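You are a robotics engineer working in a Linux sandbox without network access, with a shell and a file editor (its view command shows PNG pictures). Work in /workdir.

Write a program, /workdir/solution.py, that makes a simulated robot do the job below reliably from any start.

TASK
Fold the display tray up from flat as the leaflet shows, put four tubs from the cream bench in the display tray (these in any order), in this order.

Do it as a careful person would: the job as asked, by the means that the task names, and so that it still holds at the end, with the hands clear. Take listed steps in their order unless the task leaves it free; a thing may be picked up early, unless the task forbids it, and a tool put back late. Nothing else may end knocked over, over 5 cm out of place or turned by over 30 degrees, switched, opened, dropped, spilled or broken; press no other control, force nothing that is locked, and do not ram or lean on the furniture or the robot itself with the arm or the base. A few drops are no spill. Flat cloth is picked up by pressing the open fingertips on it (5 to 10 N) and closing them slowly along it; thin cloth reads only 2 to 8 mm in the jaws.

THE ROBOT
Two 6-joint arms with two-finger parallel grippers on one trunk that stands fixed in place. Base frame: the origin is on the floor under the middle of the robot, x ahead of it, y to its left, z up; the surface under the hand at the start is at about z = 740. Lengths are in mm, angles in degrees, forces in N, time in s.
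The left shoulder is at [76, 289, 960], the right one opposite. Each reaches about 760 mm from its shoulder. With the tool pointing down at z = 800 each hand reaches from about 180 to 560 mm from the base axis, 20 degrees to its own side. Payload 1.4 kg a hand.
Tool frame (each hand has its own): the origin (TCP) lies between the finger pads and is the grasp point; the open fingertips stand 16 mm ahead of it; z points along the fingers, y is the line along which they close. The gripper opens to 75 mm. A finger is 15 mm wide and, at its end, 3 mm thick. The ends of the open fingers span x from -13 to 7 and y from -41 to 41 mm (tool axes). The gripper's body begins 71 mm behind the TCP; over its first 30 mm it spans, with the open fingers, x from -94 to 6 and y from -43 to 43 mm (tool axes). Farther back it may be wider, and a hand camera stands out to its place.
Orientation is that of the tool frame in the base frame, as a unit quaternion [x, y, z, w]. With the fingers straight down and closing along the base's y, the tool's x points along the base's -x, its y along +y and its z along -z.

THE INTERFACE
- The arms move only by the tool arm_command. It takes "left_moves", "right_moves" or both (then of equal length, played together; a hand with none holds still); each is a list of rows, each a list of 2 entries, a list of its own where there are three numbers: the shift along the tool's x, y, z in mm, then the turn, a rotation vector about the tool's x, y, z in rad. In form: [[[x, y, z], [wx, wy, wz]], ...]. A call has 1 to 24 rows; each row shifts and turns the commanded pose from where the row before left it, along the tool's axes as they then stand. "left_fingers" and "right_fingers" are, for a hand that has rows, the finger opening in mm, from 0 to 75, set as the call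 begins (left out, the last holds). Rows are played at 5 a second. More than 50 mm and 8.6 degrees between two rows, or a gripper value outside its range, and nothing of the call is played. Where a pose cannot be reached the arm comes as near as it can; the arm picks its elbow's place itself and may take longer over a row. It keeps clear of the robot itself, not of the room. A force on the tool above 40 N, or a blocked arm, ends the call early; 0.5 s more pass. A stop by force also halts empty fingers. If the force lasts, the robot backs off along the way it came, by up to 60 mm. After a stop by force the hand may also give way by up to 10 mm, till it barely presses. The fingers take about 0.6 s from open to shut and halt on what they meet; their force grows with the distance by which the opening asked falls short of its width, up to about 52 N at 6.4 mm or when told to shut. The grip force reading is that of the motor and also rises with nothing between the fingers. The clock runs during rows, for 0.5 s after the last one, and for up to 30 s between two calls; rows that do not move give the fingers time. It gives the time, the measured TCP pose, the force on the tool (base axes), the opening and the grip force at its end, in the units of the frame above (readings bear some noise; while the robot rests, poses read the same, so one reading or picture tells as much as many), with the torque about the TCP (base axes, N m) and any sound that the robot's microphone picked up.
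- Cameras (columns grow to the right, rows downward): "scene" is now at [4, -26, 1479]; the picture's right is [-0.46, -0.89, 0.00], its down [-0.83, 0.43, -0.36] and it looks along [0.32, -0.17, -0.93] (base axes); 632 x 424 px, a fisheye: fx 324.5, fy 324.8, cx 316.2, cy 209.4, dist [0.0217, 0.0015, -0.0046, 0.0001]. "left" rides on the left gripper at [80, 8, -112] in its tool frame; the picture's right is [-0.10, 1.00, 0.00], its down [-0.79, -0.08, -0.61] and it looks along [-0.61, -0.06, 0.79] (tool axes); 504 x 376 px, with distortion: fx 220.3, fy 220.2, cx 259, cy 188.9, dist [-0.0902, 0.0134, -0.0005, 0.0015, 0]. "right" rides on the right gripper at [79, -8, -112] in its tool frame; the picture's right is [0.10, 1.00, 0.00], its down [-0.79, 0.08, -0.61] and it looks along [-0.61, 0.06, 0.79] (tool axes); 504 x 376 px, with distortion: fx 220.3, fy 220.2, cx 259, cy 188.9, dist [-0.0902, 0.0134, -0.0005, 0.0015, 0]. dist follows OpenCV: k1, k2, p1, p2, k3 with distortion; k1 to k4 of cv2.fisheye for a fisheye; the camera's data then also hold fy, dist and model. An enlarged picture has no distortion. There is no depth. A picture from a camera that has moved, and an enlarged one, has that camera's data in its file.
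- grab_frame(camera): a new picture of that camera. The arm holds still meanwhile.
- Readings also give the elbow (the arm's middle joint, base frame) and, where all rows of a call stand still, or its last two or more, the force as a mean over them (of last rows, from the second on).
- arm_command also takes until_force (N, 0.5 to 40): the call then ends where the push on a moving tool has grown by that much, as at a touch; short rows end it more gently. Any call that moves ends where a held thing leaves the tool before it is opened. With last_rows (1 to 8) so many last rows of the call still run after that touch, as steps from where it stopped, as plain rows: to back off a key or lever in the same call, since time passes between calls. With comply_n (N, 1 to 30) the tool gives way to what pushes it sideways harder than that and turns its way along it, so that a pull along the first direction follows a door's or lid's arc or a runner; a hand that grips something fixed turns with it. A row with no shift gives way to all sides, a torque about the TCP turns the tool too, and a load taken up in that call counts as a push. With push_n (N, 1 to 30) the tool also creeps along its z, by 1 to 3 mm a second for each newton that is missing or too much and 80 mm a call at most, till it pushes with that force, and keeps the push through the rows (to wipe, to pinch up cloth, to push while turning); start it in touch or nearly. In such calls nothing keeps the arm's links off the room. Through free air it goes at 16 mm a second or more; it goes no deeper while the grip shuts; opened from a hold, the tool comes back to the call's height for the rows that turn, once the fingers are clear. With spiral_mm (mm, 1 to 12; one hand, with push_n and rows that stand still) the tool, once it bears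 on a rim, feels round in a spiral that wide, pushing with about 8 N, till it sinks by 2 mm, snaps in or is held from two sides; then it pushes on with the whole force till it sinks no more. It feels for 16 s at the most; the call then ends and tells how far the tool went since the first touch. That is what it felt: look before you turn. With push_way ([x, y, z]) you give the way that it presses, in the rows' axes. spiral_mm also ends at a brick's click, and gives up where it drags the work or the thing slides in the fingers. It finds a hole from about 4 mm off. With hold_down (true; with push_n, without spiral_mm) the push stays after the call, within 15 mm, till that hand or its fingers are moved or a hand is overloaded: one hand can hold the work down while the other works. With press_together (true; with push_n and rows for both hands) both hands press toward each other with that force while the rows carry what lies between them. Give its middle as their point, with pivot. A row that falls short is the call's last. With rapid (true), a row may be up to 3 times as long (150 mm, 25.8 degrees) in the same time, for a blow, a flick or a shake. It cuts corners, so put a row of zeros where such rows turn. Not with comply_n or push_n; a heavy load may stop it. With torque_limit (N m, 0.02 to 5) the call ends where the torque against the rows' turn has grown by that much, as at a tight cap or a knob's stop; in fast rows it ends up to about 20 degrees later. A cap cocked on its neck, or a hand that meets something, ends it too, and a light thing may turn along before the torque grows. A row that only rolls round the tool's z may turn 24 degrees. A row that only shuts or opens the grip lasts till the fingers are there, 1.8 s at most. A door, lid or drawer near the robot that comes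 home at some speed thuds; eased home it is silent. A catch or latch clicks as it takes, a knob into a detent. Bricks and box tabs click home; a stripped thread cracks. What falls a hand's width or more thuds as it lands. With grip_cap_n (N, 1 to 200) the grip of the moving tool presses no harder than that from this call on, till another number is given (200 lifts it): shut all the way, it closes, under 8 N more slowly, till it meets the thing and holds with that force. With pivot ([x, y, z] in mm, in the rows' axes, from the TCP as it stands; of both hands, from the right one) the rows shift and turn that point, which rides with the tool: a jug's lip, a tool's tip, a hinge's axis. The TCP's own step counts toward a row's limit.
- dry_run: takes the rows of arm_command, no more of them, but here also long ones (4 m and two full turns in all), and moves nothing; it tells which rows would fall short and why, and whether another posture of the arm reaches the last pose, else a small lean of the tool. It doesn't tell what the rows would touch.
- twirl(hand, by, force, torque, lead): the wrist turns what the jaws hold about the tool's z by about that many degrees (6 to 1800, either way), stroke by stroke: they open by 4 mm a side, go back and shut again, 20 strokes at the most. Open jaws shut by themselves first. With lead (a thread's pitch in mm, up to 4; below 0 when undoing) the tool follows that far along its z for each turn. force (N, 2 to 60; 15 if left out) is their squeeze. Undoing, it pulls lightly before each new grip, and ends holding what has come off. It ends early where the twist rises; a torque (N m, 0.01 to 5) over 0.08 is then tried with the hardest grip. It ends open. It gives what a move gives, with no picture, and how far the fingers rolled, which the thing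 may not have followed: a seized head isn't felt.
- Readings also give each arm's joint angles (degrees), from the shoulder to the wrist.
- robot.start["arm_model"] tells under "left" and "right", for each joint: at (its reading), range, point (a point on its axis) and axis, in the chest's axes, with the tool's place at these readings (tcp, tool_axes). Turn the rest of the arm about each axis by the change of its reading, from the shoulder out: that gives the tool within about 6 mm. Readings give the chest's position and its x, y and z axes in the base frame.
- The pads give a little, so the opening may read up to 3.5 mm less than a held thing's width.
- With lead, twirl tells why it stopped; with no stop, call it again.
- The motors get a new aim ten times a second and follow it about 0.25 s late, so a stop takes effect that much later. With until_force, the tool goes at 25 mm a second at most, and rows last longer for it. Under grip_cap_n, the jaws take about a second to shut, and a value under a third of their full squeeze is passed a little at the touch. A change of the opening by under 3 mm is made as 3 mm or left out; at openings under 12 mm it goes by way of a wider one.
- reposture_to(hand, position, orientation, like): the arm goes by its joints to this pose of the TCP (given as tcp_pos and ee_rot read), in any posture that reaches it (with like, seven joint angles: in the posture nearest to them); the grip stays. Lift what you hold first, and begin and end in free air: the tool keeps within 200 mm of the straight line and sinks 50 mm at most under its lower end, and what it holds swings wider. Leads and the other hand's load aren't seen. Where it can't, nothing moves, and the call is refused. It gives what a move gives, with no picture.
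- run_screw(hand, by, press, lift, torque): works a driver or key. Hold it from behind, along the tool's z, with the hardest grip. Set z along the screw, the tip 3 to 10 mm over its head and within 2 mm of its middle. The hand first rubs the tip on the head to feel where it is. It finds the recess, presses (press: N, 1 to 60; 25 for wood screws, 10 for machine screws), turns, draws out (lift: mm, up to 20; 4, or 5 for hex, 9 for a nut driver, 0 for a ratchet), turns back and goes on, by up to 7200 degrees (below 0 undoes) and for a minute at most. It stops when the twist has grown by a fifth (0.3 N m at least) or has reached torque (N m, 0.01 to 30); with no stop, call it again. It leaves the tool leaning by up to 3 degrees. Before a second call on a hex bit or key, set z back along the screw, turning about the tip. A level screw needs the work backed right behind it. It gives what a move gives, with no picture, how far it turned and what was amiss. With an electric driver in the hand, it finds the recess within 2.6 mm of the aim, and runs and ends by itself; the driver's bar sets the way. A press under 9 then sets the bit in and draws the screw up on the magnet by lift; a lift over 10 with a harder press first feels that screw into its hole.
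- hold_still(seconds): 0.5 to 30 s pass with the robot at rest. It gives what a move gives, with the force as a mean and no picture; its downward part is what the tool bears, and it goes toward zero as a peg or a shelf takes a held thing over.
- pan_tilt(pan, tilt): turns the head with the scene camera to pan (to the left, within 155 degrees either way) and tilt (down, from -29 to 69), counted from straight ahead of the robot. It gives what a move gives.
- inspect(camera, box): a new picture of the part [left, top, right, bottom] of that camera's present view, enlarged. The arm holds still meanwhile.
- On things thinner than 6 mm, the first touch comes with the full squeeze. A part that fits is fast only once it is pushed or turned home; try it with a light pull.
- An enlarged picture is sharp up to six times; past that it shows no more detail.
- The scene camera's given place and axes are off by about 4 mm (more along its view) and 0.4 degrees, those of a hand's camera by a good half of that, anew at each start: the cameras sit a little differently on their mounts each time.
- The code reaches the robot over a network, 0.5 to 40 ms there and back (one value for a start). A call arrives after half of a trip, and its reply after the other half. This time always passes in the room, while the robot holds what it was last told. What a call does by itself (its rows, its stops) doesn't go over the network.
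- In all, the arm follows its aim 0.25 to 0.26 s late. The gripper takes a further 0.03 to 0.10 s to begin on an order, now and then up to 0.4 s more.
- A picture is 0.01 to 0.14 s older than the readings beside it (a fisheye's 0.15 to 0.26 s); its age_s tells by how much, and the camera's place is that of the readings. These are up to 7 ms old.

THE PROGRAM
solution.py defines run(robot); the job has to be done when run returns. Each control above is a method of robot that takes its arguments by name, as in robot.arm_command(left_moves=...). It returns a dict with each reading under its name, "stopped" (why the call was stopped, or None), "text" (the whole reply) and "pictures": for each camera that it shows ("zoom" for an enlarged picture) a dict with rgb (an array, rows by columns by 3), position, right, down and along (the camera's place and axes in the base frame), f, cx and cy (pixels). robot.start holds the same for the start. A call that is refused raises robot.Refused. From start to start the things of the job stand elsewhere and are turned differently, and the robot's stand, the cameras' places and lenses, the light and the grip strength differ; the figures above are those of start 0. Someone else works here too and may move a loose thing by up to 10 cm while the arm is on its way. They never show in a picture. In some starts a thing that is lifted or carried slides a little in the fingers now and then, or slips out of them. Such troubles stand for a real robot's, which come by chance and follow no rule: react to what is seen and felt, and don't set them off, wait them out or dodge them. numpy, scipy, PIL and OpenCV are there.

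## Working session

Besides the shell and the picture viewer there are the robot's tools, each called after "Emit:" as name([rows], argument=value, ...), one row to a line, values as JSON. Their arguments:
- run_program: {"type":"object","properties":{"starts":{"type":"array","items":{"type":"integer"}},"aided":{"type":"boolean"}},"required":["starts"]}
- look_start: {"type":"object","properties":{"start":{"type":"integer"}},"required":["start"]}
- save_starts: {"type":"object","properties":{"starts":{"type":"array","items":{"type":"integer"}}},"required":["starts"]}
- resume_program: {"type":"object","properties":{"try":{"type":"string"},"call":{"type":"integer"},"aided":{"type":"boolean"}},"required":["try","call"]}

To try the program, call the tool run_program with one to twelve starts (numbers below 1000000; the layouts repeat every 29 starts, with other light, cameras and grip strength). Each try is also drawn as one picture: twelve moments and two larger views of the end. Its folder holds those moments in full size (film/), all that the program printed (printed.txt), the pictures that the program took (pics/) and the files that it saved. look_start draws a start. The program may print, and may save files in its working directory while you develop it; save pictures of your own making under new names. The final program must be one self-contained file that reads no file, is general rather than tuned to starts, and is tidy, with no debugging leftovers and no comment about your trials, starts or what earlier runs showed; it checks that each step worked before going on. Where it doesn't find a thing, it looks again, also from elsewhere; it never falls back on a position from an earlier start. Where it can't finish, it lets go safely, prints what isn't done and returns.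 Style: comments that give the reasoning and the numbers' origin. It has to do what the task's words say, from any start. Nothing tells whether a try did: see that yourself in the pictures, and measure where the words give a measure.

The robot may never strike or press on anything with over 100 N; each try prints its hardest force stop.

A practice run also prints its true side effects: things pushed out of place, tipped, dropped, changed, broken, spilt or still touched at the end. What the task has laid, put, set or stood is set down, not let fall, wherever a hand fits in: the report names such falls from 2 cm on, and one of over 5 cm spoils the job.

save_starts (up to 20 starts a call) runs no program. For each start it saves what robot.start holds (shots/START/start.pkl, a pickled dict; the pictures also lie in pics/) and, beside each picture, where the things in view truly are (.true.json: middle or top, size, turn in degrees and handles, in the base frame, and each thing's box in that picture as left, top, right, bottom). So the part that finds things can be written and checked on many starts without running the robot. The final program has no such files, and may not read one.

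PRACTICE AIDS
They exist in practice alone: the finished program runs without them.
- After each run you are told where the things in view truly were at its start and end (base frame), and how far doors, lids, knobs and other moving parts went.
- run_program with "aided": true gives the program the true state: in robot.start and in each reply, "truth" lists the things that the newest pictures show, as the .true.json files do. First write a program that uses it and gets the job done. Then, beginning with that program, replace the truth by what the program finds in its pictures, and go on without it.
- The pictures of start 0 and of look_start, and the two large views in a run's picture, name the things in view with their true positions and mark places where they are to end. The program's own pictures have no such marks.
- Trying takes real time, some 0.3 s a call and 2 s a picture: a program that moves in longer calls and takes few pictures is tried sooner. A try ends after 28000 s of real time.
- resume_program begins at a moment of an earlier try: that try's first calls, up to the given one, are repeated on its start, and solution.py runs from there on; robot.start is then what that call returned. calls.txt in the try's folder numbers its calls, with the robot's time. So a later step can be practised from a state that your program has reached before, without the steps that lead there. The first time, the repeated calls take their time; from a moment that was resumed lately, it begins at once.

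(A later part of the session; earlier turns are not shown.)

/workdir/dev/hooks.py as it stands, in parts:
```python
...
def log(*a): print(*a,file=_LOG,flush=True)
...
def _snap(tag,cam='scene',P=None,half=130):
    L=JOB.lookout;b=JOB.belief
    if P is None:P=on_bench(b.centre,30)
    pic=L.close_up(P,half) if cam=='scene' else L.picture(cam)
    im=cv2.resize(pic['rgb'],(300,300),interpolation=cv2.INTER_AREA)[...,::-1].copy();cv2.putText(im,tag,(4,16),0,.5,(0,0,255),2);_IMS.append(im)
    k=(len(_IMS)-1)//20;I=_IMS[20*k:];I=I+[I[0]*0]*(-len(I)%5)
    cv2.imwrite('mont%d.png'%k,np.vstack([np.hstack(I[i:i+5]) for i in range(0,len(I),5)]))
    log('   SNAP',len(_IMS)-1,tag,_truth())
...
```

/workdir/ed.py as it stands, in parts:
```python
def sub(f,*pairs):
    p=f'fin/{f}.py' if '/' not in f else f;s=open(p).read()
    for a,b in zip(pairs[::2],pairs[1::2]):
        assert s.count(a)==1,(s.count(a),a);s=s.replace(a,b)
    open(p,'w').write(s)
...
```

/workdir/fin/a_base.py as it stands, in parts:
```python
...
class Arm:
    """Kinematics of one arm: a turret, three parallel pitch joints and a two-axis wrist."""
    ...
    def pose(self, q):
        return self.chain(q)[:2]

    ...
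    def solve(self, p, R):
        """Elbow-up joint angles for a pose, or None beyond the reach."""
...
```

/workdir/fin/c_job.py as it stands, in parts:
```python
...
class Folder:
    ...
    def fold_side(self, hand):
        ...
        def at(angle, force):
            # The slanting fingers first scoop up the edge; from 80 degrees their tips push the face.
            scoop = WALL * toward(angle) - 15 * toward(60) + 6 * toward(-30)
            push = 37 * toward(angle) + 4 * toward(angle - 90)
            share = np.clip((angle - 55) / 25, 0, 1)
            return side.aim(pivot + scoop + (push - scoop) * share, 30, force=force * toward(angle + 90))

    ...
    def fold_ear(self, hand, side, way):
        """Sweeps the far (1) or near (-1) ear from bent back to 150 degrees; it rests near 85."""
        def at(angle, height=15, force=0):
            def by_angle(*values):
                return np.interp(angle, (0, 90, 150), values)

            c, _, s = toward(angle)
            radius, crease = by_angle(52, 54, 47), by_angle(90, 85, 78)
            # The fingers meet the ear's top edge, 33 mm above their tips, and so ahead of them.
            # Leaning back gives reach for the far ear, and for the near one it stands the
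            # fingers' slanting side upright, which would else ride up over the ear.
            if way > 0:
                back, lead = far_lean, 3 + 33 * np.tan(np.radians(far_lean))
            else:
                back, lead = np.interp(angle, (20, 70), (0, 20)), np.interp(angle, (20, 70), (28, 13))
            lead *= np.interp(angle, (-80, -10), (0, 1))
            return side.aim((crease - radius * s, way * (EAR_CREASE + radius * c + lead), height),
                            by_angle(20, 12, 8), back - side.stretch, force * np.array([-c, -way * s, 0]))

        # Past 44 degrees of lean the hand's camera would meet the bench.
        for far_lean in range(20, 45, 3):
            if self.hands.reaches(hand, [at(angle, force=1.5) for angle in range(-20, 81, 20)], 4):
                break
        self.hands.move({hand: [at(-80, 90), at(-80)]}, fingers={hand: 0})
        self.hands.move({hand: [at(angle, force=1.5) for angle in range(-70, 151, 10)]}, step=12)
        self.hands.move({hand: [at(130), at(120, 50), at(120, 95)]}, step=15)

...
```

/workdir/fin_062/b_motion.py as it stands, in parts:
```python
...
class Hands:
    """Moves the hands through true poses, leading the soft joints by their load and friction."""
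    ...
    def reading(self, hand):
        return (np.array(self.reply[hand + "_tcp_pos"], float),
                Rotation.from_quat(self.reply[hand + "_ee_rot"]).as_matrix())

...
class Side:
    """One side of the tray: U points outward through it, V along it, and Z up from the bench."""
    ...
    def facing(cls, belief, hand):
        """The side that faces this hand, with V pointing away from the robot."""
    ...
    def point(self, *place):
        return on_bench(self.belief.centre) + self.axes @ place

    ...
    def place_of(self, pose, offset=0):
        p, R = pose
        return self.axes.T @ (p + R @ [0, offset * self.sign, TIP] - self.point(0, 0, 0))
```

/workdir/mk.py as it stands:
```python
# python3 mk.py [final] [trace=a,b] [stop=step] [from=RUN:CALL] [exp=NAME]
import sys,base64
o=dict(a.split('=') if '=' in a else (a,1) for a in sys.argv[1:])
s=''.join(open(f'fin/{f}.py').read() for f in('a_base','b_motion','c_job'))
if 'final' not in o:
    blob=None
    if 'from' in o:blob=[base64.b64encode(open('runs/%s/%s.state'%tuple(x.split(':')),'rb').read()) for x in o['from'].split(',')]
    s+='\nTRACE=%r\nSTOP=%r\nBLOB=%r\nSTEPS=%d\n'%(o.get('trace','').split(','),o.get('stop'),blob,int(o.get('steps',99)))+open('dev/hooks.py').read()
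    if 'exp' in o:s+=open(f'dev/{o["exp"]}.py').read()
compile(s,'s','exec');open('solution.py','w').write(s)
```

View /workdir/start0/pics/000_scene.png

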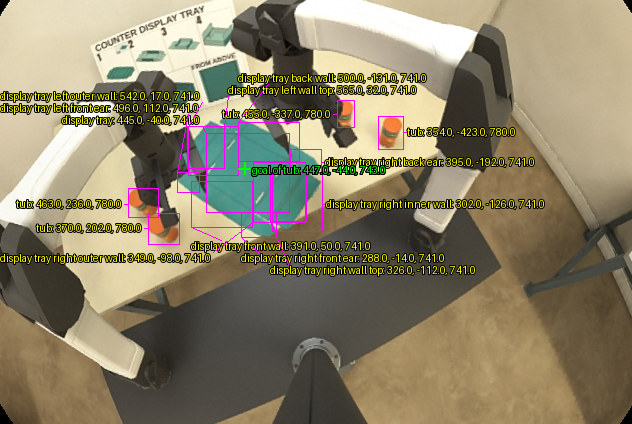

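View /workdir/runs/062_start14/film.png

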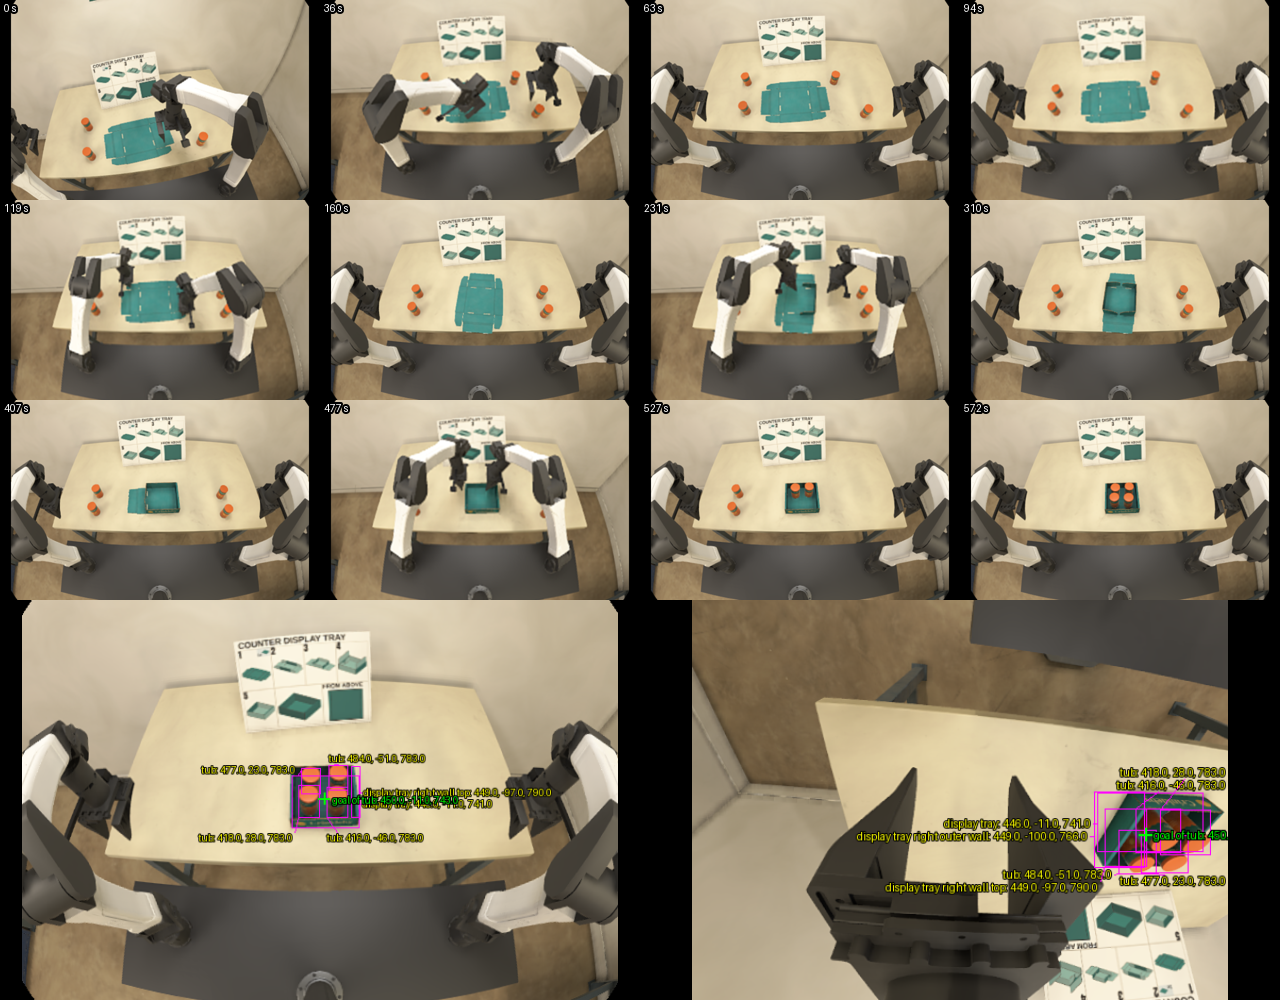

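```bash
cd /workdir; awk '/^STEP 104/,/^STEP 186/' runs/062_start18/log.txt | cut -c1-230
```

```text
STEP 104 t 144 real 273 fold_side right site [440.   0.]
 105   148 pin         l [12.7 -0.6 94.6] L [25  0] e [ 2.7 -0.5 -0.4] F [ 2 -7  0] w 0.0 42.2
   see left True q 0.83 m 3 [448.    0.3] 2.5  | T (443,-8,742|1) 
 108   150 pin         l [13.3 -4.2 10.5] L [25 -1] e [ 3.3 -3.9 -1.5] F [0 0 2] w 0.0 42.5
 109   152 pin         l [14.1 -6.1 -0.2] L [25 -1] e [-23.   -0.   26.4] F [ 3  0 26] w 0.0 42.3
 110   155 pin         r [151.3   1.7 111.4] L [5 0] e [1.3 1.6 1.3] F [ 1 -6  0] w 59.5 0.0
   see right True q 0.70 m 1 [447.8   2.1] 2.6  | T (443,-8,741|1) 
 113   157 lift_edge   r [106.4  -5.8  14.5] L [ 5 -1] e [ 1.6 -5.5  0.1] F [0 0 2] w 59.5 0.0
 114   159 lift_edge   r [103.5  -3.4   4.2] L [ 5 -1] e [ 0.7 -3.9  5. ] F [ 2 -5 12] w 59.5 0.1
 115   161 lift_edge   r [92.4 -3.8  5.2] L [ 6 -1] e [32.6 -5.8 -0. ] F [14 -3 10] w 60.5 5.4
 115   161 lift_edge   l [ 9.2 -3.8  2.5] L [26  0] e [-11.2   0.7  22.3] F [ 5  3 22] w 0.0 42.1
 116   163 lift_edge   r [74.5 -3.8 42.7] L [ 3 -1] e [39.1 -6.1 -0.7] F [13 -6  6] w 60.5 4.9
 117   165 lift_edge   r [91.1 -1.2 51.4] L [5 0] e [ 0.8 -1.1 -0.2] F [-3  6 -2] w 59.5 0.1
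 117   165 lift_edge   l [13.3 -3.7  0.8] L [25 -1] e [-23.6   2.3  27.2] F [ 1 -1 24] w 0.0 42.5
 118   166 lift_edge   r [131.6   0.7  76.3] L [14  0] e [ 1.9  0.6 -1.6] F [-1  6 -1] w 59.5 0.3
   see right True q 0.68 m 1 [447.8   2.4] 2.6 [24  0  0  0  0  0  0  0  0  0  0  0] | T (443,-8,741|1) bw=23
 121   168 over_fold   r [130.2   0.1  77.5] L [15  0] e [ 0.2  0.3 -0.5] F [ 0  3 -1] w 0.0 42.3
 122   170 over_fold   r [140.8  -2.8   9.9] L [30  0] e [ 2.6 -2.6  0.1] F [1 0 1] w 0.0 42.6
 123   175 over_fold   r [50.5 -2.7 17.8] L [30 -1] e [-1.  -1.  18.7] F [14  2 28] w 0.0 42.3
 124   176 over_fold   r [48.1 -1.9 11.6] L [30 -1] e [-7.6  0.  21.2] F [12 -1 28] w 0.0 42.4
 125   180 over_fold   r [125.6   2.4  90. ] L [30  0] e [ 0.6  2.3 -0. ] F [-1  1 -2] w 0.0 41.5
   angle ('wall', np.int64(-1)) 84 | T (443,-7,741|1) bw=84 lbe=-38 rbe=-38
 127   182 fold_ear    r [144.1  90.   14.4] L [18 19] e [ 2.5 -3.9 -0.1] F [0 1 2] w 0.0 42.6
 128   188 fold_ear    r [58.2 60.9 10.8] L [ 7 20] e [-0.9  4.2 -2.6] F [ 0  1 -2] w 0.0 42.3
 129   190 fold_ear    r [36.  78.2 94.1] L [ 9 20] e [-1.7  3.4 -1. ] F [ 0  1 -2] w 0.0 42.0
 130   192 stand_wall  r [115.   -2.8  29.7] L [24 -1] e [-0.2 -2.5 -0. ] F [0 0 2] w 0.0 41.7
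 131   194 stand_wall  r [77.   1.3 34. ] L [27  0] e [ 1.1  1.8 -0.3] F [ 3 -6  1] w 0.0 42.7
 132   196 stand_wall  r [133.9   2.8  98.6] L [24  0] e [-1.1  2.8 -1.5] F [-1  1 -3] w 0.0 42.1
   angle ('ear', np.int64(-1), np.int64(1)) 42 | T (442,-7,741|1) bw=85 lbe=-12 rbe=-38
 136   198 fold_ear    r [139.6 -96.5  15.6] L [19 -1] e [-1.8 -2.1  0.9] F [0 0 2] w 0.0 42.3
 138   205 fold_ear    r [ 58.3 -52.2  16.3] L [ 7 20] e [-0.1  2.8  1.5] F [ 2 -3  3] w 0.0 42.3
 139   207 fold_ear    r [ 36.9 -69.4  96.8] L [10 20] e [-0.8  3.4  1.7] F [ 0  1 -3] w 0.0 42.2
 140   210 stand_wall  r [114.8  -0.9  31.2] L [25 -1] e [-0.3 -0.7  1.4] F [0 1 2] w 0.0 41.9
 141   211 stand_wall  r [80.7  1.7 33.4] L [26  0] e [ 4.7  2.1 -0.8] F [ 5 -7  3] w 0.0 42.1
 142   213 stand_wall  r [135.7   1.7  99.1] L [24  0] e [ 0.6  1.7 -0.9] F [ 0  1 -2] w 0.0 42.7
   angle ('ear', np.int64(-1), np.int64(-1)) 80 | T (442,-7,741|1) bw=85 lbe=-12 rbe=82
 144   215 fold_ear    r [139.5  89.8  13.5] L [18 19] e [-1.9 -3.9 -1. ] F [1 0 1] w 0.0 42.5
 145   220 fold_ear    r [59.2 58.6 10.9] L [ 6 20] e [-0.   2.  -2.4] F [-1  1 -3] w 0.0 41.9
 146   223 fold_ear    r [38.8 75.9 94.6] L [ 9 20] e [ 0.9  1.2 -0.3] F [-2  5 -2] w 0.0 42.5
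 147   225 stand_wall  r [115.4  -2.4  32.3] L [24 -1] e [ 0.2 -2.1  2.6] F [0 0 0] w 0.0 42.2
 148   227 stand_wall  r [80.3  2.5 33.4] L [26  0] e [ 4.3  2.9 -0.9] F [ 5 -6  2] w 0.0 42.2
 149   228 stand_wall  r [134.6   4.8  99.7] L [24  0] e [-0.4  4.6 -0.4] F [ 0  1 -2] w 0.0 42.1
   angle ('ear', np.int64(-1), np.int64(1)) 42 | T (441,-7,741|1) bw=85 lbe=-12 rbe=82
 153   231 fold_ear    r [142.   91.8  13.9] L [18 19] e [ 0.6 -2.  -0.6] F [ 0 -1  2] w 0.0 42.4
 154   237 fold_ear    r [58.4 69.8 14. ] L [ 7 22] e [-0.5 12.7 -0.1] F [-1  2 -2] w 0.0 42.0
 155   239 fold_ear    r [36.6 78.8 93. ] L [10 20] e [-1.1  4.  -2.1] F [ 0  0 -2] w 0.0 42.5
 156   241 stand_wall  r [117.3  -1.6  29.6] L [24 -1] e [ 2.1 -1.5 -0.1] F [ 0 -1  2] w 0.0 41.9
 157   243 stand_wall  r [80.1  2.5 33.4] L [26  0] e [ 4.1  2.9 -0.8] F [ 5 -2  2] w 0.0 42.2
 158   245 stand_wall  r [134.9   4.4  96.9] L [25  0] e [-0.1  4.2 -3.3] F [ 0  0 -2] w 0.0 42.2
   angle ('ear', np.int64(-1), np.int64(1)) 42 | T (440,-7,741|0) bw=85 lbe=-12 rbe=82
 162   247 unpin       l [ 8.5 -0.3  8.8] L [26  0] e [-1.1 -0.2  0.7] F [-1  5 -3] w 0.0 42.2
 163   249 unpin       l [ 18.   -0.2 102.3] L [26  0] e [-1.6 -0.3  2.4] F [ 0  0 -2] w 0.0 42.5
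   see scene True q 0.88 m 2 [444.8   1.8] 1.2 [86 80 43  0  0  0  0  0  0  0  0  0] | T (441,-7,741|0) 
   found [ 433.7 -363.6] [ 613.5 -252.2] [438.2 358.3] [531.5 357.1] filled 0 | T  (439,349,780) (422,-374,780) (533,346,780) (604,-266,780)
STEP 166 t 252 real 511 fold_side right site [440.   0.]
 167   256 pin         l [12.7  1.7 94.1] L [25  0] e [ 2.8  1.7 -0.9] F [ 2 -4  1] w 0.0 42.1
   see left True q 0.78 m 3 [447.6   0.8] 1.3 [86 83 43  0  0  0  0  0  0  0  0  0] | T (441,-7,741|0) bw=85 lbe=-12 rbe=82
 170   258 pin         l [12.1 -3.4 12.1] L [25 -1] e [ 2.2 -3.1  0. ] F [0 0 2] w 0.0 42.4
 171   261 pin         l [12.7 -4.8  0.4] L [25 -1] e [-24.    1.4  26.9] F [ 1  0 24] w 0.0 41.5
 172   264 pin         r [149.7   2.6 112.4] L [5 0] e [-0.3  2.6  2.4] F [ 1 -6  0] w 60.0 0.1
   see right True q 0.39 m 1 [445.7   1.8] 1.0 [86 83 43  0  0  0  0  0  0  0  0  0] | T (441,-7,741|0) bw=85 lbe=-12 rbe=82
 175   267 fold_ear    r [142.8  92.4  13.9] L [18 19] e [ 1.4 -1.5 -0.6] F [ 0 -1  2] w 0.0 38.6
 176   272 fold_ear    r [58.4 60.6 13.5] L [ 7 20] e [-0.7  4.1  0.2] F [-2  0 -1] w 0.0 38.9
 177   275 fold_ear    r [36.  78.5 95.4] L [10 20] e [-1.6  3.7  0.3] F [ 0  1 -2] w 0.0 39.0
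 178   277 stand_wall  r [116.8   1.4  30. ] L [24 -1] e [1.7 1.6 0.3] F [0 0 1] w 0.0 39.0
 179   278 stand_wall  r [80.2  3.2 32.5] L [26  0] e [ 4.1  3.5 -1.8] F [ 4 -5  2] w 0.0 38.6
 180   280 stand_wall  r [133.5   4.4  98.8] L [25  0] e [-1.4  4.4 -1.3] F [ 0  1 -2] w 0.0 38.5
   angle ('ear', np.int64(-1), np.int64(1)) 86 | T (441,-7,741|0) bw=86 lbe=83 rbe=82
 182   282 unpin       l [ 6.7 -0.   9.2] L [26  0] e [-3.  -0.1  1.2] F [-1  2 -3] w 0.0 42.5
 183   283 unpin       l [18.7  3.9 99.7] L [26  0] e [-1.1  3.7 -0.4] F [ 0  0 -3] w 0.0 42.8
   see scene True q 0.86 m 2 [444.7   1.7] 1.2 [87 82 86  0  0  0  0  0  0  0  0  0] | T (441,-7,741|0) 
   found [ 433.5 -363.7] [ 613.3 -252.2] [438.1 358.3] [531.4 357.1] filled 0 | T  (439,349,780) (422,-374,780) (533,346,780) (604,-266,780)
STEP 186 t 287 real 582 fold_side left site [440.   0.]
```

```bash
cd /workdir; ls dev; cat ed.py; cat > dev/ear.py <<'E'

def experiment(job):
    F=job.folder;old=Hands.move
    def move(self,aims,step=30,**k):
        h=list(aims)[0]
        if _sys._getframe(1).f_code.co_name=='fold_ear' and step==12:
            A=aims[h]
            for i in range(0,len(A),2):
                old(self,{h:A[i:i+2]},step,**k)
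                S=Side.facing(self.belief,h)
                if i<16:_snap('e%d'%(-60+10*i),P=S.point(70,110,20),half=80)
                if i in(6,8):_snap('h%d'%(-60+10*i),cam=h)
            raise SystemExit
        return old(self,aims,step,**k)
    Hands.move=move
    F.fold_side('right')
E
python3 mk.py from=062_start18:104 exp=ear
```

```text
body.py
cam.py
core.py
e1.py
e10.py
e11.py
e12.py
e13.py
e14.py
e15.py
e16.py
e17.py
e18.py
e2.py
e3.py
e4.py
e5.py
e6.py
e7.py
e8.py
e9.py
est.py
flat.py
hooks.py
kin.py
lib0.py
lib1.py
steps.py
tubs.py
def sub(f,*pairs):
    p=f'fin/{f}.py' if '/' not in f else f;s=open(p).read()
    for a,b in zip(pairs[::2],pairs[1::2]):
        assert s.count(a)==1,(s.count(a),a);s=s.replace(a,b)
    open(p,'w').write(s)
def span(f,a,b,new):
    p=f'fin/{f}.py';s=open(p).read();assert s.count(a)==1,(s.count(a),a);i=s.index(a);j=s.index(b,i);open(p,'w').write(s[:i]+new+s[j:])
```

Emit:
resume_program(try="062_start18", call=104, aided=true)

```text
start 18: the program ran to its end; ended at 194 s after 45 calls; force stops 0; side effects: tub tray is still touched; tub tray left back ear is still touched; picture: runs/063_start18/film.png
truly, at the start (base frame, mm): display tray middle [467.0, 12.0, 741.0], turned -103.0 degrees; tub middle [565.0, 298.0, 780.0], turned -96.0 degrees; display tray inside top [471.0, 12.0, 743.0], turned -103.0 degrees; tub middle [604.0, -266.0, 780.0], turned -122.0 degrees; tub middle [442.0, 319.0, 780.0], turned -96.0 degrees; tub middle [415.0, -240.0, 780.0], turned -80.0 degrees; display tray left front ear middle [392.0, 154.0, 741.0], turned to 0.0 degrees (shut 90.0, open 0.0); display tray right front ear middle [339.0, -83.0, 741.0], turned to 0.0 degrees (shut 90.0, open 0.0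); display tray front wall middle [364.0, 36.0, 741.0], turned to 0.0 degrees (shut 90.0, open 0.0); display tray left outer wall middle [492.0, 122.0, 741.0], turned to 0.0 degrees (shut 90.0, open 0.0); display tray right wall top middle [437.0, -124.0, 741.0], turned to 0.0 degrees (shut 90.0, open 0.0); display tray right outer wall middle [443.0, -97.0, 741.0], turned to 0.0 degrees (shut 90.0, open 0.0); display tray left wall top middle [498.0, 149.0, 741.0], turned to 0.0 degrees (shut 90.0, open 0.0); display tray right inner wall middle [431.0, -150.0, 741.0], turned to 0.0 degrees (shut 90.0, open 0.0); display tray left inner wall middle [503.0, 175.0, 741.0], turned to 0.0 degrees (shut 90.0, open 0.0); display tray right back ear middle [542.0, -129.0, 741.0], turned to 0.0 degrees (shut 90.0, open 0.0)
truly, at the end (base frame, mm): display tray middle [442.0, -7.0, 741.0], turned -179.0 degrees; display tray inside top [443.0, -11.0, 743.0], turned -179.0 degrees; tub middle [422.0, -374.0, 780.0], turned -101.0 degrees; tub middle [604.0, -266.0, 780.0], turned -122.0 degrees; display tray left back ear middle [493.0, -84.0, 765.0], turned to 169.5 degrees (shut 90.0, open 0.0); display tray back wall middle [445.0, -92.0, 765.0], turned to 82.9 degrees (shut 90.0, open 0.0); display tray left outer wall middle [555.0, -4.0, 741.0], turned to 0.0 degrees (shut 90.0, open 0.0); display tray front wall middle [440.0, 98.0, 742.0], turned to 0.0 degrees (shut 90.0, open 0.0); display tray left wall top middle [582.0, -4.0, 742.0], turned to 0.1 degrees (shut 90.0, open 0.0); display tray right outer wall middle [330.0, -10.0, 742.0], turned to 0.0 degrees (shut 90.0, open 0.0); display tray left inner wall middle [609.0, -3.0, 742.0], turned to -0.0 degrees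 (shut 90.0, open 0.0); display tray right wall top middle [303.0, -11.0, 742.0], turned to -0.1 degrees (shut 90.0, open 0.0); display tray left front ear middle [561.0, 100.0, 742.0], turned to 1.1 degrees (shut 90.0, open 0.0); display tray right front ear middle [318.0, 94.0, 742.0], turned to 1.0 degrees (shut 90.0, open 0.0); display tray right back ear middle [331.0, -116.0, 761.0], turned to -37.5 degrees (shut 90.0, open 0.0); display tray right inner wall middle [276.0, -11.0, 742.0], turned to 0.1 degrees (shut 90.0, open 0.0)
truly, parts that move: display tray left front ear turns from 90 (shut) to 0 (open) degrees: 0 at the start, -0.1 to 1.2 on the way, 1.1 at the end; display tray right front ear turns from 90 (shut) to 0 (open) degrees: 0 at the start, 0 to 1.1 on the way, 1 at the end; display tray front wall turns from 90 (shut) to 0 (open) degrees: 0 at the start, -0.1 to 0 on the way, 0 at the end; display tray left outer wall turns from 90 (shut) to 0 (open) degrees: 0 at the start, 0 to 0.3 on the way, 0 at the end; display tray right wall top turns from 90 (shut) to 0 (open) degrees: 0 at the start, -0.1 to 0 on the way, -0.1 at the end; display tray right outer wall turns from 90 (shut) to 0 (open) degrees: 0 at the start, 0 to 0.2 on the way, 0 at the end; display tray left wall top turns from 90 (shut) to 0 (open) degrees: 0 at the start, 0 to 0.1 on the way, 0.1 at the end; display tray right inner wall turns from 90 (shut) to 0 (open) degrees: 0 at the start, 0 to 0.1 on the way, 0.1 at the end
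```

```bash
cd /workdir; awk '/angle/,/END/' runs/063_start18/log.txt | cut -c1-200
```

```text
   angle ('wall', np.int64(-1)) 84 | T (443,-7,741|1) bw=84 lbe=-38 rbe=-38
 127   182 fold_ear    r [143.8  89.2  14.1] L [18 19] e [ 2.3 -4.6 -0.3] F [1 0 1] w 0.0 41.6
 128   183 fold_ear    r [132.6 120.   17.3] L [19 21] e [-0.4  0.4 -0.1] F [ 1 -6  1] w 0.0 42.3
   SNAP 0 e-60 (443,-7,741|1) bw=84 lbe=-38 rbe=-38
 130   184 fold_ear    r [120.8 138.1  17.9] L [19 21] e [0.8 1.9 0.4] F [ 2 -8  2] w 0.0 42.2
   SNAP 1 e-40 (443,-7,741|1) bw=84 lbe=-32 rbe=-38
 132   185 fold_ear    r [103.7 153.2  18.9] L [19 21] e [0.4 5.2 1.6] F [ 1 -7  2] w 0.0 42.1
   SNAP 2 e-20 (443,-7,741|1) bw=84 lbe=-15 rbe=-38
 134   186 fold_ear    r [ 85.9 154.5  18.1] L [19 20] e [0.9 3.2 1.6] F [ 2 -8  2] w 0.0 42.5
   SNAP 3 e0 (443,-7,741|1) bw=84 lbe=-2 rbe=-38
   SNAP 4 h0 (443,-7,741|1) bw=84 lbe=-2 rbe=-38
 137   187 fold_ear    r [ 66.6 148.2  15.8] L [18 20] e [0.5 1.3 0.1] F [ 1 -3  2] w 0.0 42.9
   SNAP 5 e20 (443,-7,741|1) bw=84 lbe=21 rbe=-38
   SNAP 6 h20 (443,-7,741|1) bw=84 lbe=21 rbe=-38
 140   188 fold_ear    r [ 52.8 138.7  12.7] L [16 20] e [ 2.9  1.9 -2.1] F [ 1  0 -2] w 0.0 42.4
   SNAP 7 e40 (443,-7,741|1) bw=89 lbe=45 rbe=-38
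 142   190 fold_ear    r [ 47.1 137.1  16. ] L [13 22] e [ 9.  14.4  0.9] F [ 3 10  3] w 0.0 42.3
   SNAP 8 e60 (443,-7,741|1) bw=92 lbe=50 rbe=-38
 144   191 fold_ear    r [ 38.3 117.7  13.6] L [11 22] e [ 6.4 12.8 -0.6] F [0 9 0] w 0.0 42.9
   SNAP 9 e80 (443,-7,741|1) bw=92 lbe=76 rbe=-38
 146   192 fold_ear    r [33.3 93.2 13.3] L [10 20] e [ 0.6  7.4 -0.2] F [-3  8 -1] w 0.0 42.2
 147   193 fold_ear    r [38.6 75.8 13.7] L [ 9 20] e [-1.7  5.6  0.7] F [-2  8 -1] w 0.0 42.6
 148   194 fold_ear    r [52.2 63.9 13.5] L [ 7 20] e [-0.1  4.2  0.3] F [ 0 -2  0] w 0.0 42.1
 149   194 fold_ear    r [60.1 59.1 12.4] L [ 7 20] e [ 0.9  2.5 -0.8] F [-3  6 -1] w 0.0 42.1
END t 194 real 100
```

View /workdir/runs/063_start18/mont0.png

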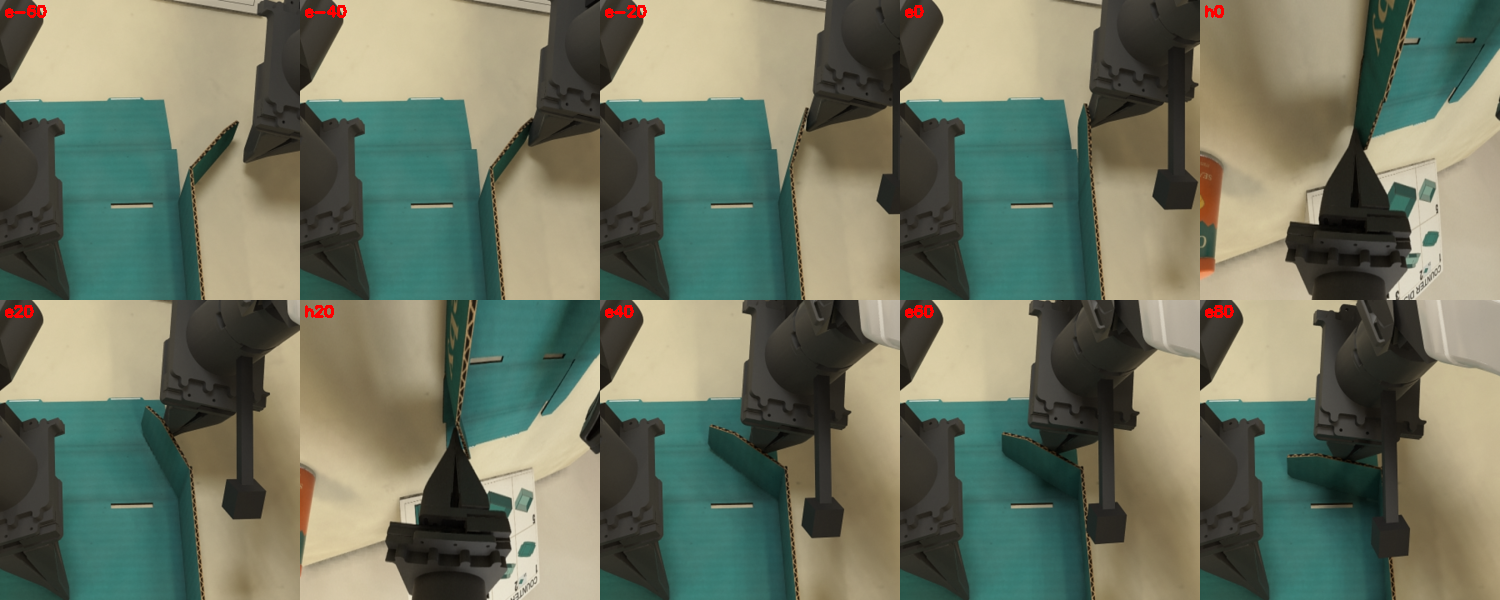

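```bash
cd /workdir; python3 - <<'E'
from ed import *
sub('c_job','''        def at(angle, height=15, force=0):
''','''        def at(angle, rise=0, force=0):
''','''            lead *= np.interp(angle, (-80, -10), (0, 1))
''','''            lead *= np.interp(angle, (-80, -10), (0, 1))
            # Rising fingers draw the ear up by friction, clear of the creases in the end flap.
            height = np.interp(angle, (0, 60, 120), (9, 22, 16)) + rise
''','''[at(-80, 90), at(-80)]''','''[at(-80, 80), at(-80)]''','''at(120, 50), at(120, 95)]''','''at(120, 35), at(120, 80)]''')
E
python3 mk.py from=062_start18:104 exp=ear
```

```text
(no output)
```

Emit:
resume_program(try="062_start18", call=104, aided=true)

```text
start 18: the program ran to its end; ended at 195 s after 45 calls; force stops 0; side effects: tub tray is still touched; tub tray left back ear is still touched; picture: runs/064_start18/film.png
truly, at the start (base frame, mm): display tray middle [467.0, 12.0, 741.0], turned -103.0 degrees; tub middle [565.0, 298.0, 780.0], turned -96.0 degrees; display tray inside top [471.0, 12.0, 743.0], turned -103.0 degrees; tub middle [604.0, -266.0, 780.0], turned -122.0 degrees; tub middle [442.0, 319.0, 780.0], turned -96.0 degrees; tub middle [415.0, -240.0, 780.0], turned -80.0 degrees; display tray left front ear middle [392.0, 154.0, 741.0], turned to 0.0 degrees (shut 90.0, open 0.0); display tray right front ear middle [339.0, -83.0, 741.0], turned to 0.0 degrees (shut 90.0, open 0.0); display tray front wall middle [364.0, 36.0, 741.0], turned to 0.0 degrees (shut 90.0, open 0.0); display tray left outer wall middle [492.0, 122.0, 741.0], turned to 0.0 degrees (shut 90.0, open 0.0); display tray right wall top middle [437.0, -124.0, 741.0], turned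 to 0.0 degrees (shut 90.0, open 0.0); display tray right outer wall middle [443.0, -97.0, 741.0], turned to 0.0 degrees (shut 90.0, open 0.0); display tray left wall top middle [498.0, 149.0, 741.0], turned to 0.0 degrees (shut 90.0, open 0.0); display tray right inner wall middle [431.0, -150.0, 741.0], turned to 0.0 degrees (shut 90.0, open 0.0); display tray left inner wall middle [503.0, 175.0, 741.0], turned to 0.0 degrees (shut 90.0, open 0.0); display tray right back ear middle [542.0, -129.0, 741.0], turned to 0.0 degrees (shut 90.0, open 0.0)
truly, at the end (base frame, mm): display tray middle [443.0, -7.0, 741.0], turned -179.0 degrees; display tray inside top [443.0, -11.0, 743.0], turned -179.0 degrees; tub middle [422.0, -374.0, 780.0], turned -101.0 degrees; tub middle [604.0, -266.0, 780.0], turned -122.0 degrees; display tray left back ear middle [493.0, -84.0, 765.0], turned to 169.4 degrees (shut 90.0, open 0.0); display tray back wall middle [445.0, -92.0, 765.0], turned to 82.9 degrees (shut 90.0, open 0.0); display tray left outer wall middle [555.0, -4.0, 741.0], turned to 0.0 degrees (shut 90.0, open 0.0); display tray front wall middle [440.0, 98.0, 742.0], turned to 0.1 degrees (shut 90.0, open 0.0); display tray left wall top middle [582.0, -4.0, 742.0], turned to 0.0 degrees (shut 90.0, open 0.0); display tray right outer wall middle [330.0, -10.0, 742.0], turned to 0.0 degrees (shut 90.0, open 0.0); display tray left inner wall middle [609.0, -3.0, 742.0], turned to -0.0 degrees (shut 90.0, open 0.0); display tray right wall top middle [303.0, -11.0, 742.0], turned to -0.1 degrees (shut 90.0, open 0.0); display tray left front ear middle [561.0, 100.0, 742.0], turned to 1.1 degrees (shut 90.0, open 0.0); display tray right front ear middle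 [319.0, 94.0, 742.0], turned to 1.0 degrees (shut 90.0, open 0.0); display tray right back ear middle [331.0, -116.0, 761.0], turned to -37.4 degrees (shut 90.0, open 0.0); display tray right inner wall middle [276.0, -11.0, 742.0], turned to 0.1 degrees (shut 90.0, open 0.0)
truly, parts that move: display tray left front ear turns from 90 (shut) to 0 (open) degrees: 0 at the start, 0 to 1.1 on the way, 1.1 at the end; display tray right front ear turns from 90 (shut) to 0 (open) degrees: 0 at the start, 0 to 1.1 on the way, 1 at the end; display tray front wall turns from 90 (shut) to 0 (open) degrees: 0 at the start, 0 to 0.1 on the way, 0.1 at the end; display tray left outer wall turns from 90 (shut) to 0 (open) degrees: 0 at the start, 0 to 0.2 on the way, 0 at the end; display tray right wall top turns from 90 (shut) to 0 (open) degrees: 0 at the start, -0.1 to 0 on the way, -0.1 at the end; display tray right outer wall turns from 90 (shut) to 0 (open) degrees: 0 at the start, 0 to 0.2 on the way, 0 at the end; display tray left wall top turns from 90 (shut) to 0 (open) degrees: 0 at the start, 0 to 0 on the way, 0 at the end; display tray right inner wall turns from 90 (shut) to 0 (open) degrees: 0 at the start, 0 to 0.1 on the way, 0.1 at the end
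```

```bash
cd /workdir; awk '/angle/,/END/' runs/064_start18/log.txt | cut -c1-200
```

```text
   angle ('wall', np.int64(-1)) 83 | T (443,-7,741|1) bw=84 lbe=-37 rbe=-37
 127   182 fold_ear    r [144.7  89.    7.8] L [18 19] e [ 3.1 -4.8 -0.7] F [0 1 2] w 0.0 42.3
 128   184 fold_ear    r [133.2 119.9  11.3] L [19 21] e [ 0.2  0.4 -0.1] F [ 1 -7  2] w 0.0 41.9
   SNAP 0 e-60 (443,-7,741|1) bw=84 lbe=-37
 130   185 fold_ear    r [120.9 136.8  11.3] L [19 21] e [ 0.9  0.5 -0.1] F [ 2 -7  2] w 0.0 42.3
   SNAP 1 e-40 (443,-7,741|1) bw=84 lbe=-33
 132   186 fold_ear    r [104.3 150.6  11.6] L [19 21] e [0.9 2.7 0.5] F [0 0 1] w 0.0 42.4
   SNAP 2 e-20 (443,-7,741|1) bw=84 lbe=-18
 134   187 fold_ear    r [ 85.6 155.4  13.9] L [20 20] e [0.6 4.1 3.2] F [ 1 -2  2] w 0.0 42.6
   SNAP 3 e0 (443,-7,741|1) bw=83 lbe=-2
   SNAP 4 h0 (443,-7,741|1) bw=83 lbe=-3
 137   188 fold_ear    r [ 67.1 147.9  10.7] L [18 19] e [ 0.9  1.  -3.2] F [ 0  5 -1] w 0.0 42.8
   SNAP 5 e20 (443,-7,741|1) bw=84 lbe=20
   SNAP 6 h20 (443,-7,741|1) bw=84 lbe=20
 140   189 fold_ear    r [ 52.5 140.   16.3] L [16 20] e [ 2.7  3.2 -1.5] F [-1  9 -1] w 0.0 42.3
   SNAP 7 e40 (443,-7,741|1) bw=87 lbe=48
 142   190 fold_ear    r [ 42.  126.   16.5] L [14 20] e [ 4.1  3.9 -4.9] F [-1  4 -3] w 0.0 42.5
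   SNAP 8 e60 (443,-7,741|1) bw=92 lbe=71
 144   191 fold_ear    r [ 33.8 110.8  17.5] L [12 20] e [ 2.1  6.5 -1.2] F [-3  9 -1] w 0.0 42.2
   SNAP 9 e80 (443,-7,741|1) bw=92 lbe=84
 146   192 fold_ear    r [34.3 93.6 16.6] L [10 20] e [1.5 7.8 0.1] F [-2  8 -1] w 0.0 42.1
 147   193 fold_ear    r [38.9 75.  14.7] L [ 9 20] e [-1.5  4.8  0.7] F [-2  8 -1] w 0.0 42.3
 148   194 fold_ear    r [52.7 63.1 13.6] L [ 7 20] e [ 0.4  3.4 -0.4] F [-3  6 -1] w 0.0 42.3
 149   195 fold_ear    r [60.  59.  13.1] L [ 7 19] e [ 0.9  2.4 -1.1] F [-3  6 -1] w 0.0 42.4
END t 195 real 98
```

```bash
cd /workdir; python3 - <<'E'
from ed import *
sub('c_job','''radius, crease = by_angle(52, 54, 47), by_angle(90, 85, 78)''','''radius, crease = np.interp(angle, (0, 30, 90, 150), (52, 58, 48, 47)), by_angle(90, 85, 78)''',
'(0, 60, 120), (9, 22, 16)','(0, 80, 130), (10, 26, 17)')
E
python3 mk.py from=062_start18:104 exp=ear
```

```text
(no output)
```

Emit:
resume_program(try="062_start18", call=104, aided=true)

```text
start 18: the program ran to its end; ended at 195 s after 45 calls; force stops 0; side effects: tub tray is still touched; tub tray left back ear is still touched; picture: runs/065_start18/film.png
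truly, at the start (base frame, mm): display tray middle [467.0, 12.0, 741.0], turned -103.0 degrees; tub middle [565.0, 298.0, 780.0], turned -96.0 degrees; display tray inside top [471.0, 12.0, 743.0], turned -103.0 degrees; tub middle [604.0, -266.0, 780.0], turned -122.0 degrees; tub middle [442.0, 319.0, 780.0], turned -96.0 degrees; tub middle [415.0, -240.0, 780.0], turned -80.0 degrees; display tray left front ear middle [392.0, 154.0, 741.0], turned to 0.0 degrees (shut 90.0, open 0.0); display tray right front ear middle [339.0, -83.0, 741.0], turned to 0.0 degrees (shut 90.0, open 0.0); display tray front wall middle [364.0, 36.0, 741.0], turned to 0.0 degrees (shut 90.0, open 0.0); display tray left outer wall middle [492.0, 122.0, 741.0], turned to 0.0 degrees (shut 90.0, open 0.0); display tray right wall top middle [437.0, -124.0, 741.0], turned to 0.0 degrees (shut 90.0, open 0.0); display tray right outer wall middle [443.0, -97.0, 741.0], turned to 0.0 degrees (shut 90.0, open 0.0); display tray left wall top middle [498.0, 149.0, 741.0], turned to 0.0 degrees (shut 90.0, open 0.0); display tray right inner wall middle [431.0, -150.0, 741.0], turned to 0.0 degrees (shut 90.0, open 0.0); display tray left inner wall middle [503.0, 175.0, 741.0], turned to 0.0 degrees (shut 90.0, open 0.0); display tray right back ear middle [542.0, -129.0, 741.0], turned to 0.0 degrees (shut 90.0, open 0.0)
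truly, at the end (base frame, mm): display tray middle [443.0, -7.0, 741.0], turned -179.0 degrees; display tray inside top [443.0, -11.0, 743.0], turned -179.0 degrees; tub middle [422.0, -374.0, 780.0], turned -101.0 degrees; tub middle [604.0, -266.0, 780.0], turned -122.0 degrees; display tray left back ear middle [494.0, -83.0, 765.0], turned to 167.6 degrees (shut 90.0, open 0.0); display tray back wall middle [445.0, -92.0, 765.0], turned to 82.9 degrees (shut 90.0, open 0.0); display tray left outer wall middle [555.0, -5.0, 741.0], turned to 0.0 degrees (shut 90.0, open 0.0); display tray front wall middle [440.0, 98.0, 742.0], turned to 0.0 degrees (shut 90.0, open 0.0); display tray left wall top middle [582.0, -4.0, 742.0], turned to 0.0 degrees (shut 90.0, open 0.0); display tray right outer wall middle [330.0, -10.0, 742.0], turned to 0.0 degrees (shut 90.0, open 0.0); display tray left inner wall middle [609.0, -3.0, 742.0], turned to -0.0 degrees (shut 90.0, open 0.0); display tray right wall top middle [303.0, -11.0, 742.0], turned to -0.1 degrees (shut 90.0, open 0.0); display tray left front ear middle [561.0, 100.0, 742.0], turned to 1.1 degrees (shut 90.0, open 0.0); display tray right front ear middle [318.0, 94.0, 742.0], turned to 1.0 degrees (shut 90.0, open 0.0); display tray right back ear middle [331.0, -117.0, 761.0], turned to -37.5 degrees (shut 90.0, open 0.0); display tray right inner wall middle [276.0, -11.0, 742.0], turned to 0.1 degrees (shut 90.0, open 0.0)
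truly, parts that move: display tray left front ear turns from 90 (shut) to 0 (open) degrees: 0 at the start, 0 to 1.1 on the way, 1.1 at the end; display tray right front ear turns from 90 (shut) to 0 (open) degrees: 0 at the start, 0 to 1.1 on the way, 1 at the end; display tray front wall turns from 90 (shut) to 0 (open) degrees: 0 at the start, 0 to 0 on the way, 0 at the end; display tray left outer wall turns from 90 (shut) to 0 (open) degrees: 0 at the start, 0 to 0.2 on the way, 0 at the end; display tray right wall top turns from 90 (shut) to 0 (open) degrees: 0 at the start, -0.1 to 0 on the way, -0.1 at the end; display tray right outer wall turns from 90 (shut) to 0 (open) degrees: 0 at the start, 0 to 0.2 on the way, 0 at the end; display tray left wall top turns from 90 (shut) to 0 (open) degrees: 0 at the start, 0 to 0 on the way, 0 at the end; display tray right inner wall turns from 90 (shut) to 0 (open) degrees: 0 at the start, 0 to 0.1 on the way, 0.1 at the end
```

```bash
cd /workdir; awk '/angle/,/END/' runs/065_start18/log.txt | cut -c1-200
```

```text
   angle ('wall', np.int64(-1)) 84 | T (443,-7,741|1) bw=84 lbe=-38 rbe=-38
 127   182 fold_ear    r [144.5  89.    8.8] L [18 19] e [ 3.  -4.8 -0.6] F [0 0 2] w 0.0 42.6
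 128   184 fold_ear    r [132.2 119.6  12. ] L [19 21] e [-0.8  0.1 -0.5] F [ 0 -6  1] w 0.0 42.4
   SNAP 0 e-60 (443,-7,741|1) bw=84 lbe=-38
 130   185 fold_ear    r [121.  137.8  12.6] L [19 21] e [1.  1.5 0.1] F [ 2 -7  1] w 0.0 42.4
   SNAP 1 e-40 (443,-7,741|1) bw=84 lbe=-32
 132   186 fold_ear    r [104.1 152.8  13.4] L [19 21] e [0.9 4.8 1.1] F [ 2 -8  2] w 0.0 42.5
   SNAP 2 e-20 (443,-7,741|1) bw=84 lbe=-16
 134   187 fold_ear    r [ 86.1 152.9  11.7] L [19 20] e [1.  1.5 0.3] F [ 2 -8  2] w 0.0 42.4
   SNAP 3 e0 (443,-7,741|1) bw=84 lbe=-4
   SNAP 4 h0 (443,-7,741|1) bw=84 lbe=-5
 137   188 fold_ear    r [ 67.7 144.6   5.6] L [17 18] e [ 2.5 -5.4 -8.3] F [-1  7 -2] w 0.0 42.0
   SNAP 5 e20 (443,-7,741|1) bw=84 lbe=18
   SNAP 6 h20 (443,-7,741|1) bw=84 lbe=18
 140   189 fold_ear    r [ 48.  146.3  19.6] L [16 21] e [0.6 6.7 1.2] F [0 1 0] w 0.0 42.6
   SNAP 7 e40 (443,-7,741|1) bw=89 lbe=46
 142   190 fold_ear    r [ 37.7 140.1  30.3] L [15 23] e [ 0.  17.8  7.5] F [2 1 4] w 0.0 42.9
   SNAP 8 e60 (443,-7,741|1) bw=92 lbe=72
 144   191 fold_ear    r [ 38.7 124.2  25.1] L [12 23] e [ 3.1 19.8 -0.9] F [ 1  7 -1] w 0.0 42.7
   SNAP 9 e80 (443,-7,741|1) bw=92 lbe=84
 146   192 fold_ear    r [38.2 94.2 20.3] L [10 20] e [ 0.6  7.5 -0.4] F [-3  9 -1] w 0.0 42.3
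 147   193 fold_ear    r [41.  77.8 18.2] L [ 9 20] e [-1.9  6.1  1.3] F [-4  8  0] w 0.0 42.7
 148   194 fold_ear    r [52.1 65.2 15. ] L [ 7 20] e [-0.8  4.7 -0.2] F [-3  7 -1] w 0.0 42.4
 149   195 fold_ear    r [59.2 59.9 14.3] L [ 7 20] e [ 0.1  3.3 -0.8] F [-3  6 -1] w 0.0 42.5
END t 195 real 108
```

```bash
cd /workdir; cat > dev/ear.py <<'E'

def experiment(job):
    F=job.folder;old=Hands.move
    def jl(self,h,tag):
        arm=self.arms[h];q=np.radians(self.reply[h+'_joint angles'])[Arm.JOINTS];c=arm.solve(*self.sent[h]);S=Side.facing(self.belief,h)
        log('      ',tag,'q',np.degrees(q),'q-cmd',np.degrees(arm.solve(*self.reading(h))-c),S.place_of(self.pose(h)),'t',self.reply['t'],[l for l in self.reply['text'].split('\n') if ':' not in l or len(l)>90])
    def move(self,aims,step=30,**k):
        h=list(aims)[0]
        if _sys._getframe(1).f_code.co_name=='fold_ear' and step==12:
            A=aims[h]
            for i in range(0,18,2):
                old(self,{h:A[i:i+2]},step,**k);jl(self,h,'end ')
                self.reply=self.robot.hold_still(seconds=.5);jl(self,h,'hold')
                S=Side.facing(self.belief,h)
                if 6<=i<16:_snap('e%d'%(-60+10*i),P=S.point(70,110,20),half=80)
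            raise SystemExit
        return old(self,aims,step,**k)
    Hands.move=move
    F.fold_side('right')
E
python3 mk.py from=062_start18:104 exp=ear
```

```text
(no output)
```

Emit:
resume_program(try="062_start18", call=104, aided=true)

```text
start 18: the program ran to its end; ended at 201 s after 46 calls; force stops 0; side effects: tub tray is still touched; tub tray left back ear is still touched; picture: runs/066_start18/film.png
truly, at the start (base frame, mm): display tray middle [467.0, 12.0, 741.0], turned -103.0 degrees; tub middle [565.0, 298.0, 780.0], turned -96.0 degrees; display tray inside top [471.0, 12.0, 743.0], turned -103.0 degrees; tub middle [604.0, -266.0, 780.0], turned -122.0 degrees; tub middle [442.0, 319.0, 780.0], turned -96.0 degrees; tub middle [415.0, -240.0, 780.0], turned -80.0 degrees; display tray left front ear middle [392.0, 154.0, 741.0], turned to 0.0 degrees (shut 90.0, open 0.0); display tray right front ear middle [339.0, -83.0, 741.0], turned to 0.0 degrees (shut 90.0, open 0.0); display tray front wall middle [364.0, 36.0, 741.0], turned to 0.0 degrees (shut 90.0, open 0.0); display tray left outer wall middle [492.0, 122.0, 741.0], turned to 0.0 degrees (shut 90.0, open 0.0); display tray right wall top middle [437.0, -124.0, 741.0], turned to 0.0 degrees (shut 90.0, open 0.0); display tray right outer wall middle [443.0, -97.0, 741.0], turned to 0.0 degrees (shut 90.0, open 0.0); display tray left wall top middle [498.0, 149.0, 741.0], turned to 0.0 degrees (shut 90.0, open 0.0); display tray right inner wall middle [431.0, -150.0, 741.0], turned to 0.0 degrees (shut 90.0, open 0.0); display tray left inner wall middle [503.0, 175.0, 741.0], turned to 0.0 degrees (shut 90.0, open 0.0); display tray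 right back ear middle [542.0, -129.0, 741.0], turned to 0.0 degrees (shut 90.0, open 0.0)
truly, at the end (base frame, mm): display tray middle [443.0, -7.0, 741.0], turned -179.0 degrees; display tray inside top [443.0, -11.0, 743.0], turned -179.0 degrees; tub middle [422.0, -374.0, 780.0], turned -101.0 degrees; tub middle [604.0, -266.0, 780.0], turned -122.0 degrees; display tray left back ear middle [513.0, -53.0, 764.0], turned to 114.9 degrees (shut 90.0, open 0.0); display tray left outer wall middle [555.0, -4.0, 741.0], turned to 0.0 degrees (shut 90.0, open 0.0); display tray left wall top middle [582.0, -4.0, 742.0], turned to 0.0 degrees (shut 90.0, open 0.0); display tray front wall middle [440.0, 98.0, 742.0], turned to 0.0 degrees (shut 90.0, open 0.0); display tray left inner wall middle [609.0, -3.0, 742.0], turned to -0.0 degrees (shut 90.0, open 0.0); display tray back wall middle [445.0, -88.0, 766.0], turned to 91.2 degrees (shut 90.0, open 0.0); display tray right outer wall middle [330.0, -10.0, 742.0], turned to 0.0 degrees (shut 90.0, open 0.0); display tray right wall top middle [303.0, -11.0, 742.0], turned to -0.1 degrees (shut 90.0, open 0.0); display tray left front ear middle [561.0, 100.0, 742.0], turned to 1.1 degrees (shut 90.0, open 0.0); display tray right front ear middle [319.0, 94.0, 742.0], turned to 1.0 degrees (shut 90.0, open 0.0); display tray right back ear middle [331.0, -113.0, 765.0], turned to -37.5 degrees (shut 90.0, open 0.0); display tray right inner wall middle [276.0, -11.0, 742.0], turned to 0.1 degrees (shut 90.0, open 0.0)
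truly, parts that move: display tray left front ear turns from 90 (shut) to 0 (open) degrees: 0 at the start, 0 to 1.1 on the way, 1.1 at the end; display tray right front ear turns from 90 (shut) to 0 (open) degrees: 0 at the start, 0 to 1.1 on the way, 1 at the end; display tray front wall turns from 90 (shut) to 0 (open) degrees: 0 at the start, 0 to 0 on the way, 0 at the end; display tray left outer wall turns from 90 (shut) to 0 (open) degrees: 0 at the start, 0 to 0.2 on the way, 0 at the end; display tray right wall top turns from 90 (shut) to 0 (open) degrees: 0 at the start, -0.1 to 0 on the way, -0.1 at the end; display tray right outer wall turns from 90 (shut) to 0 (open) degrees: 0 at the start, 0 to 0.2 on the way, 0 at the end; display tray left wall top turns from 90 (shut) to 0 (open) degrees: 0 at the start, 0 to 0 on the way, 0 at the end; display tray right inner wall turns from 90 (shut) to 0 (open) degrees: 0 at the start, 0 to 0.1 on the way, 0.1 at the end
```

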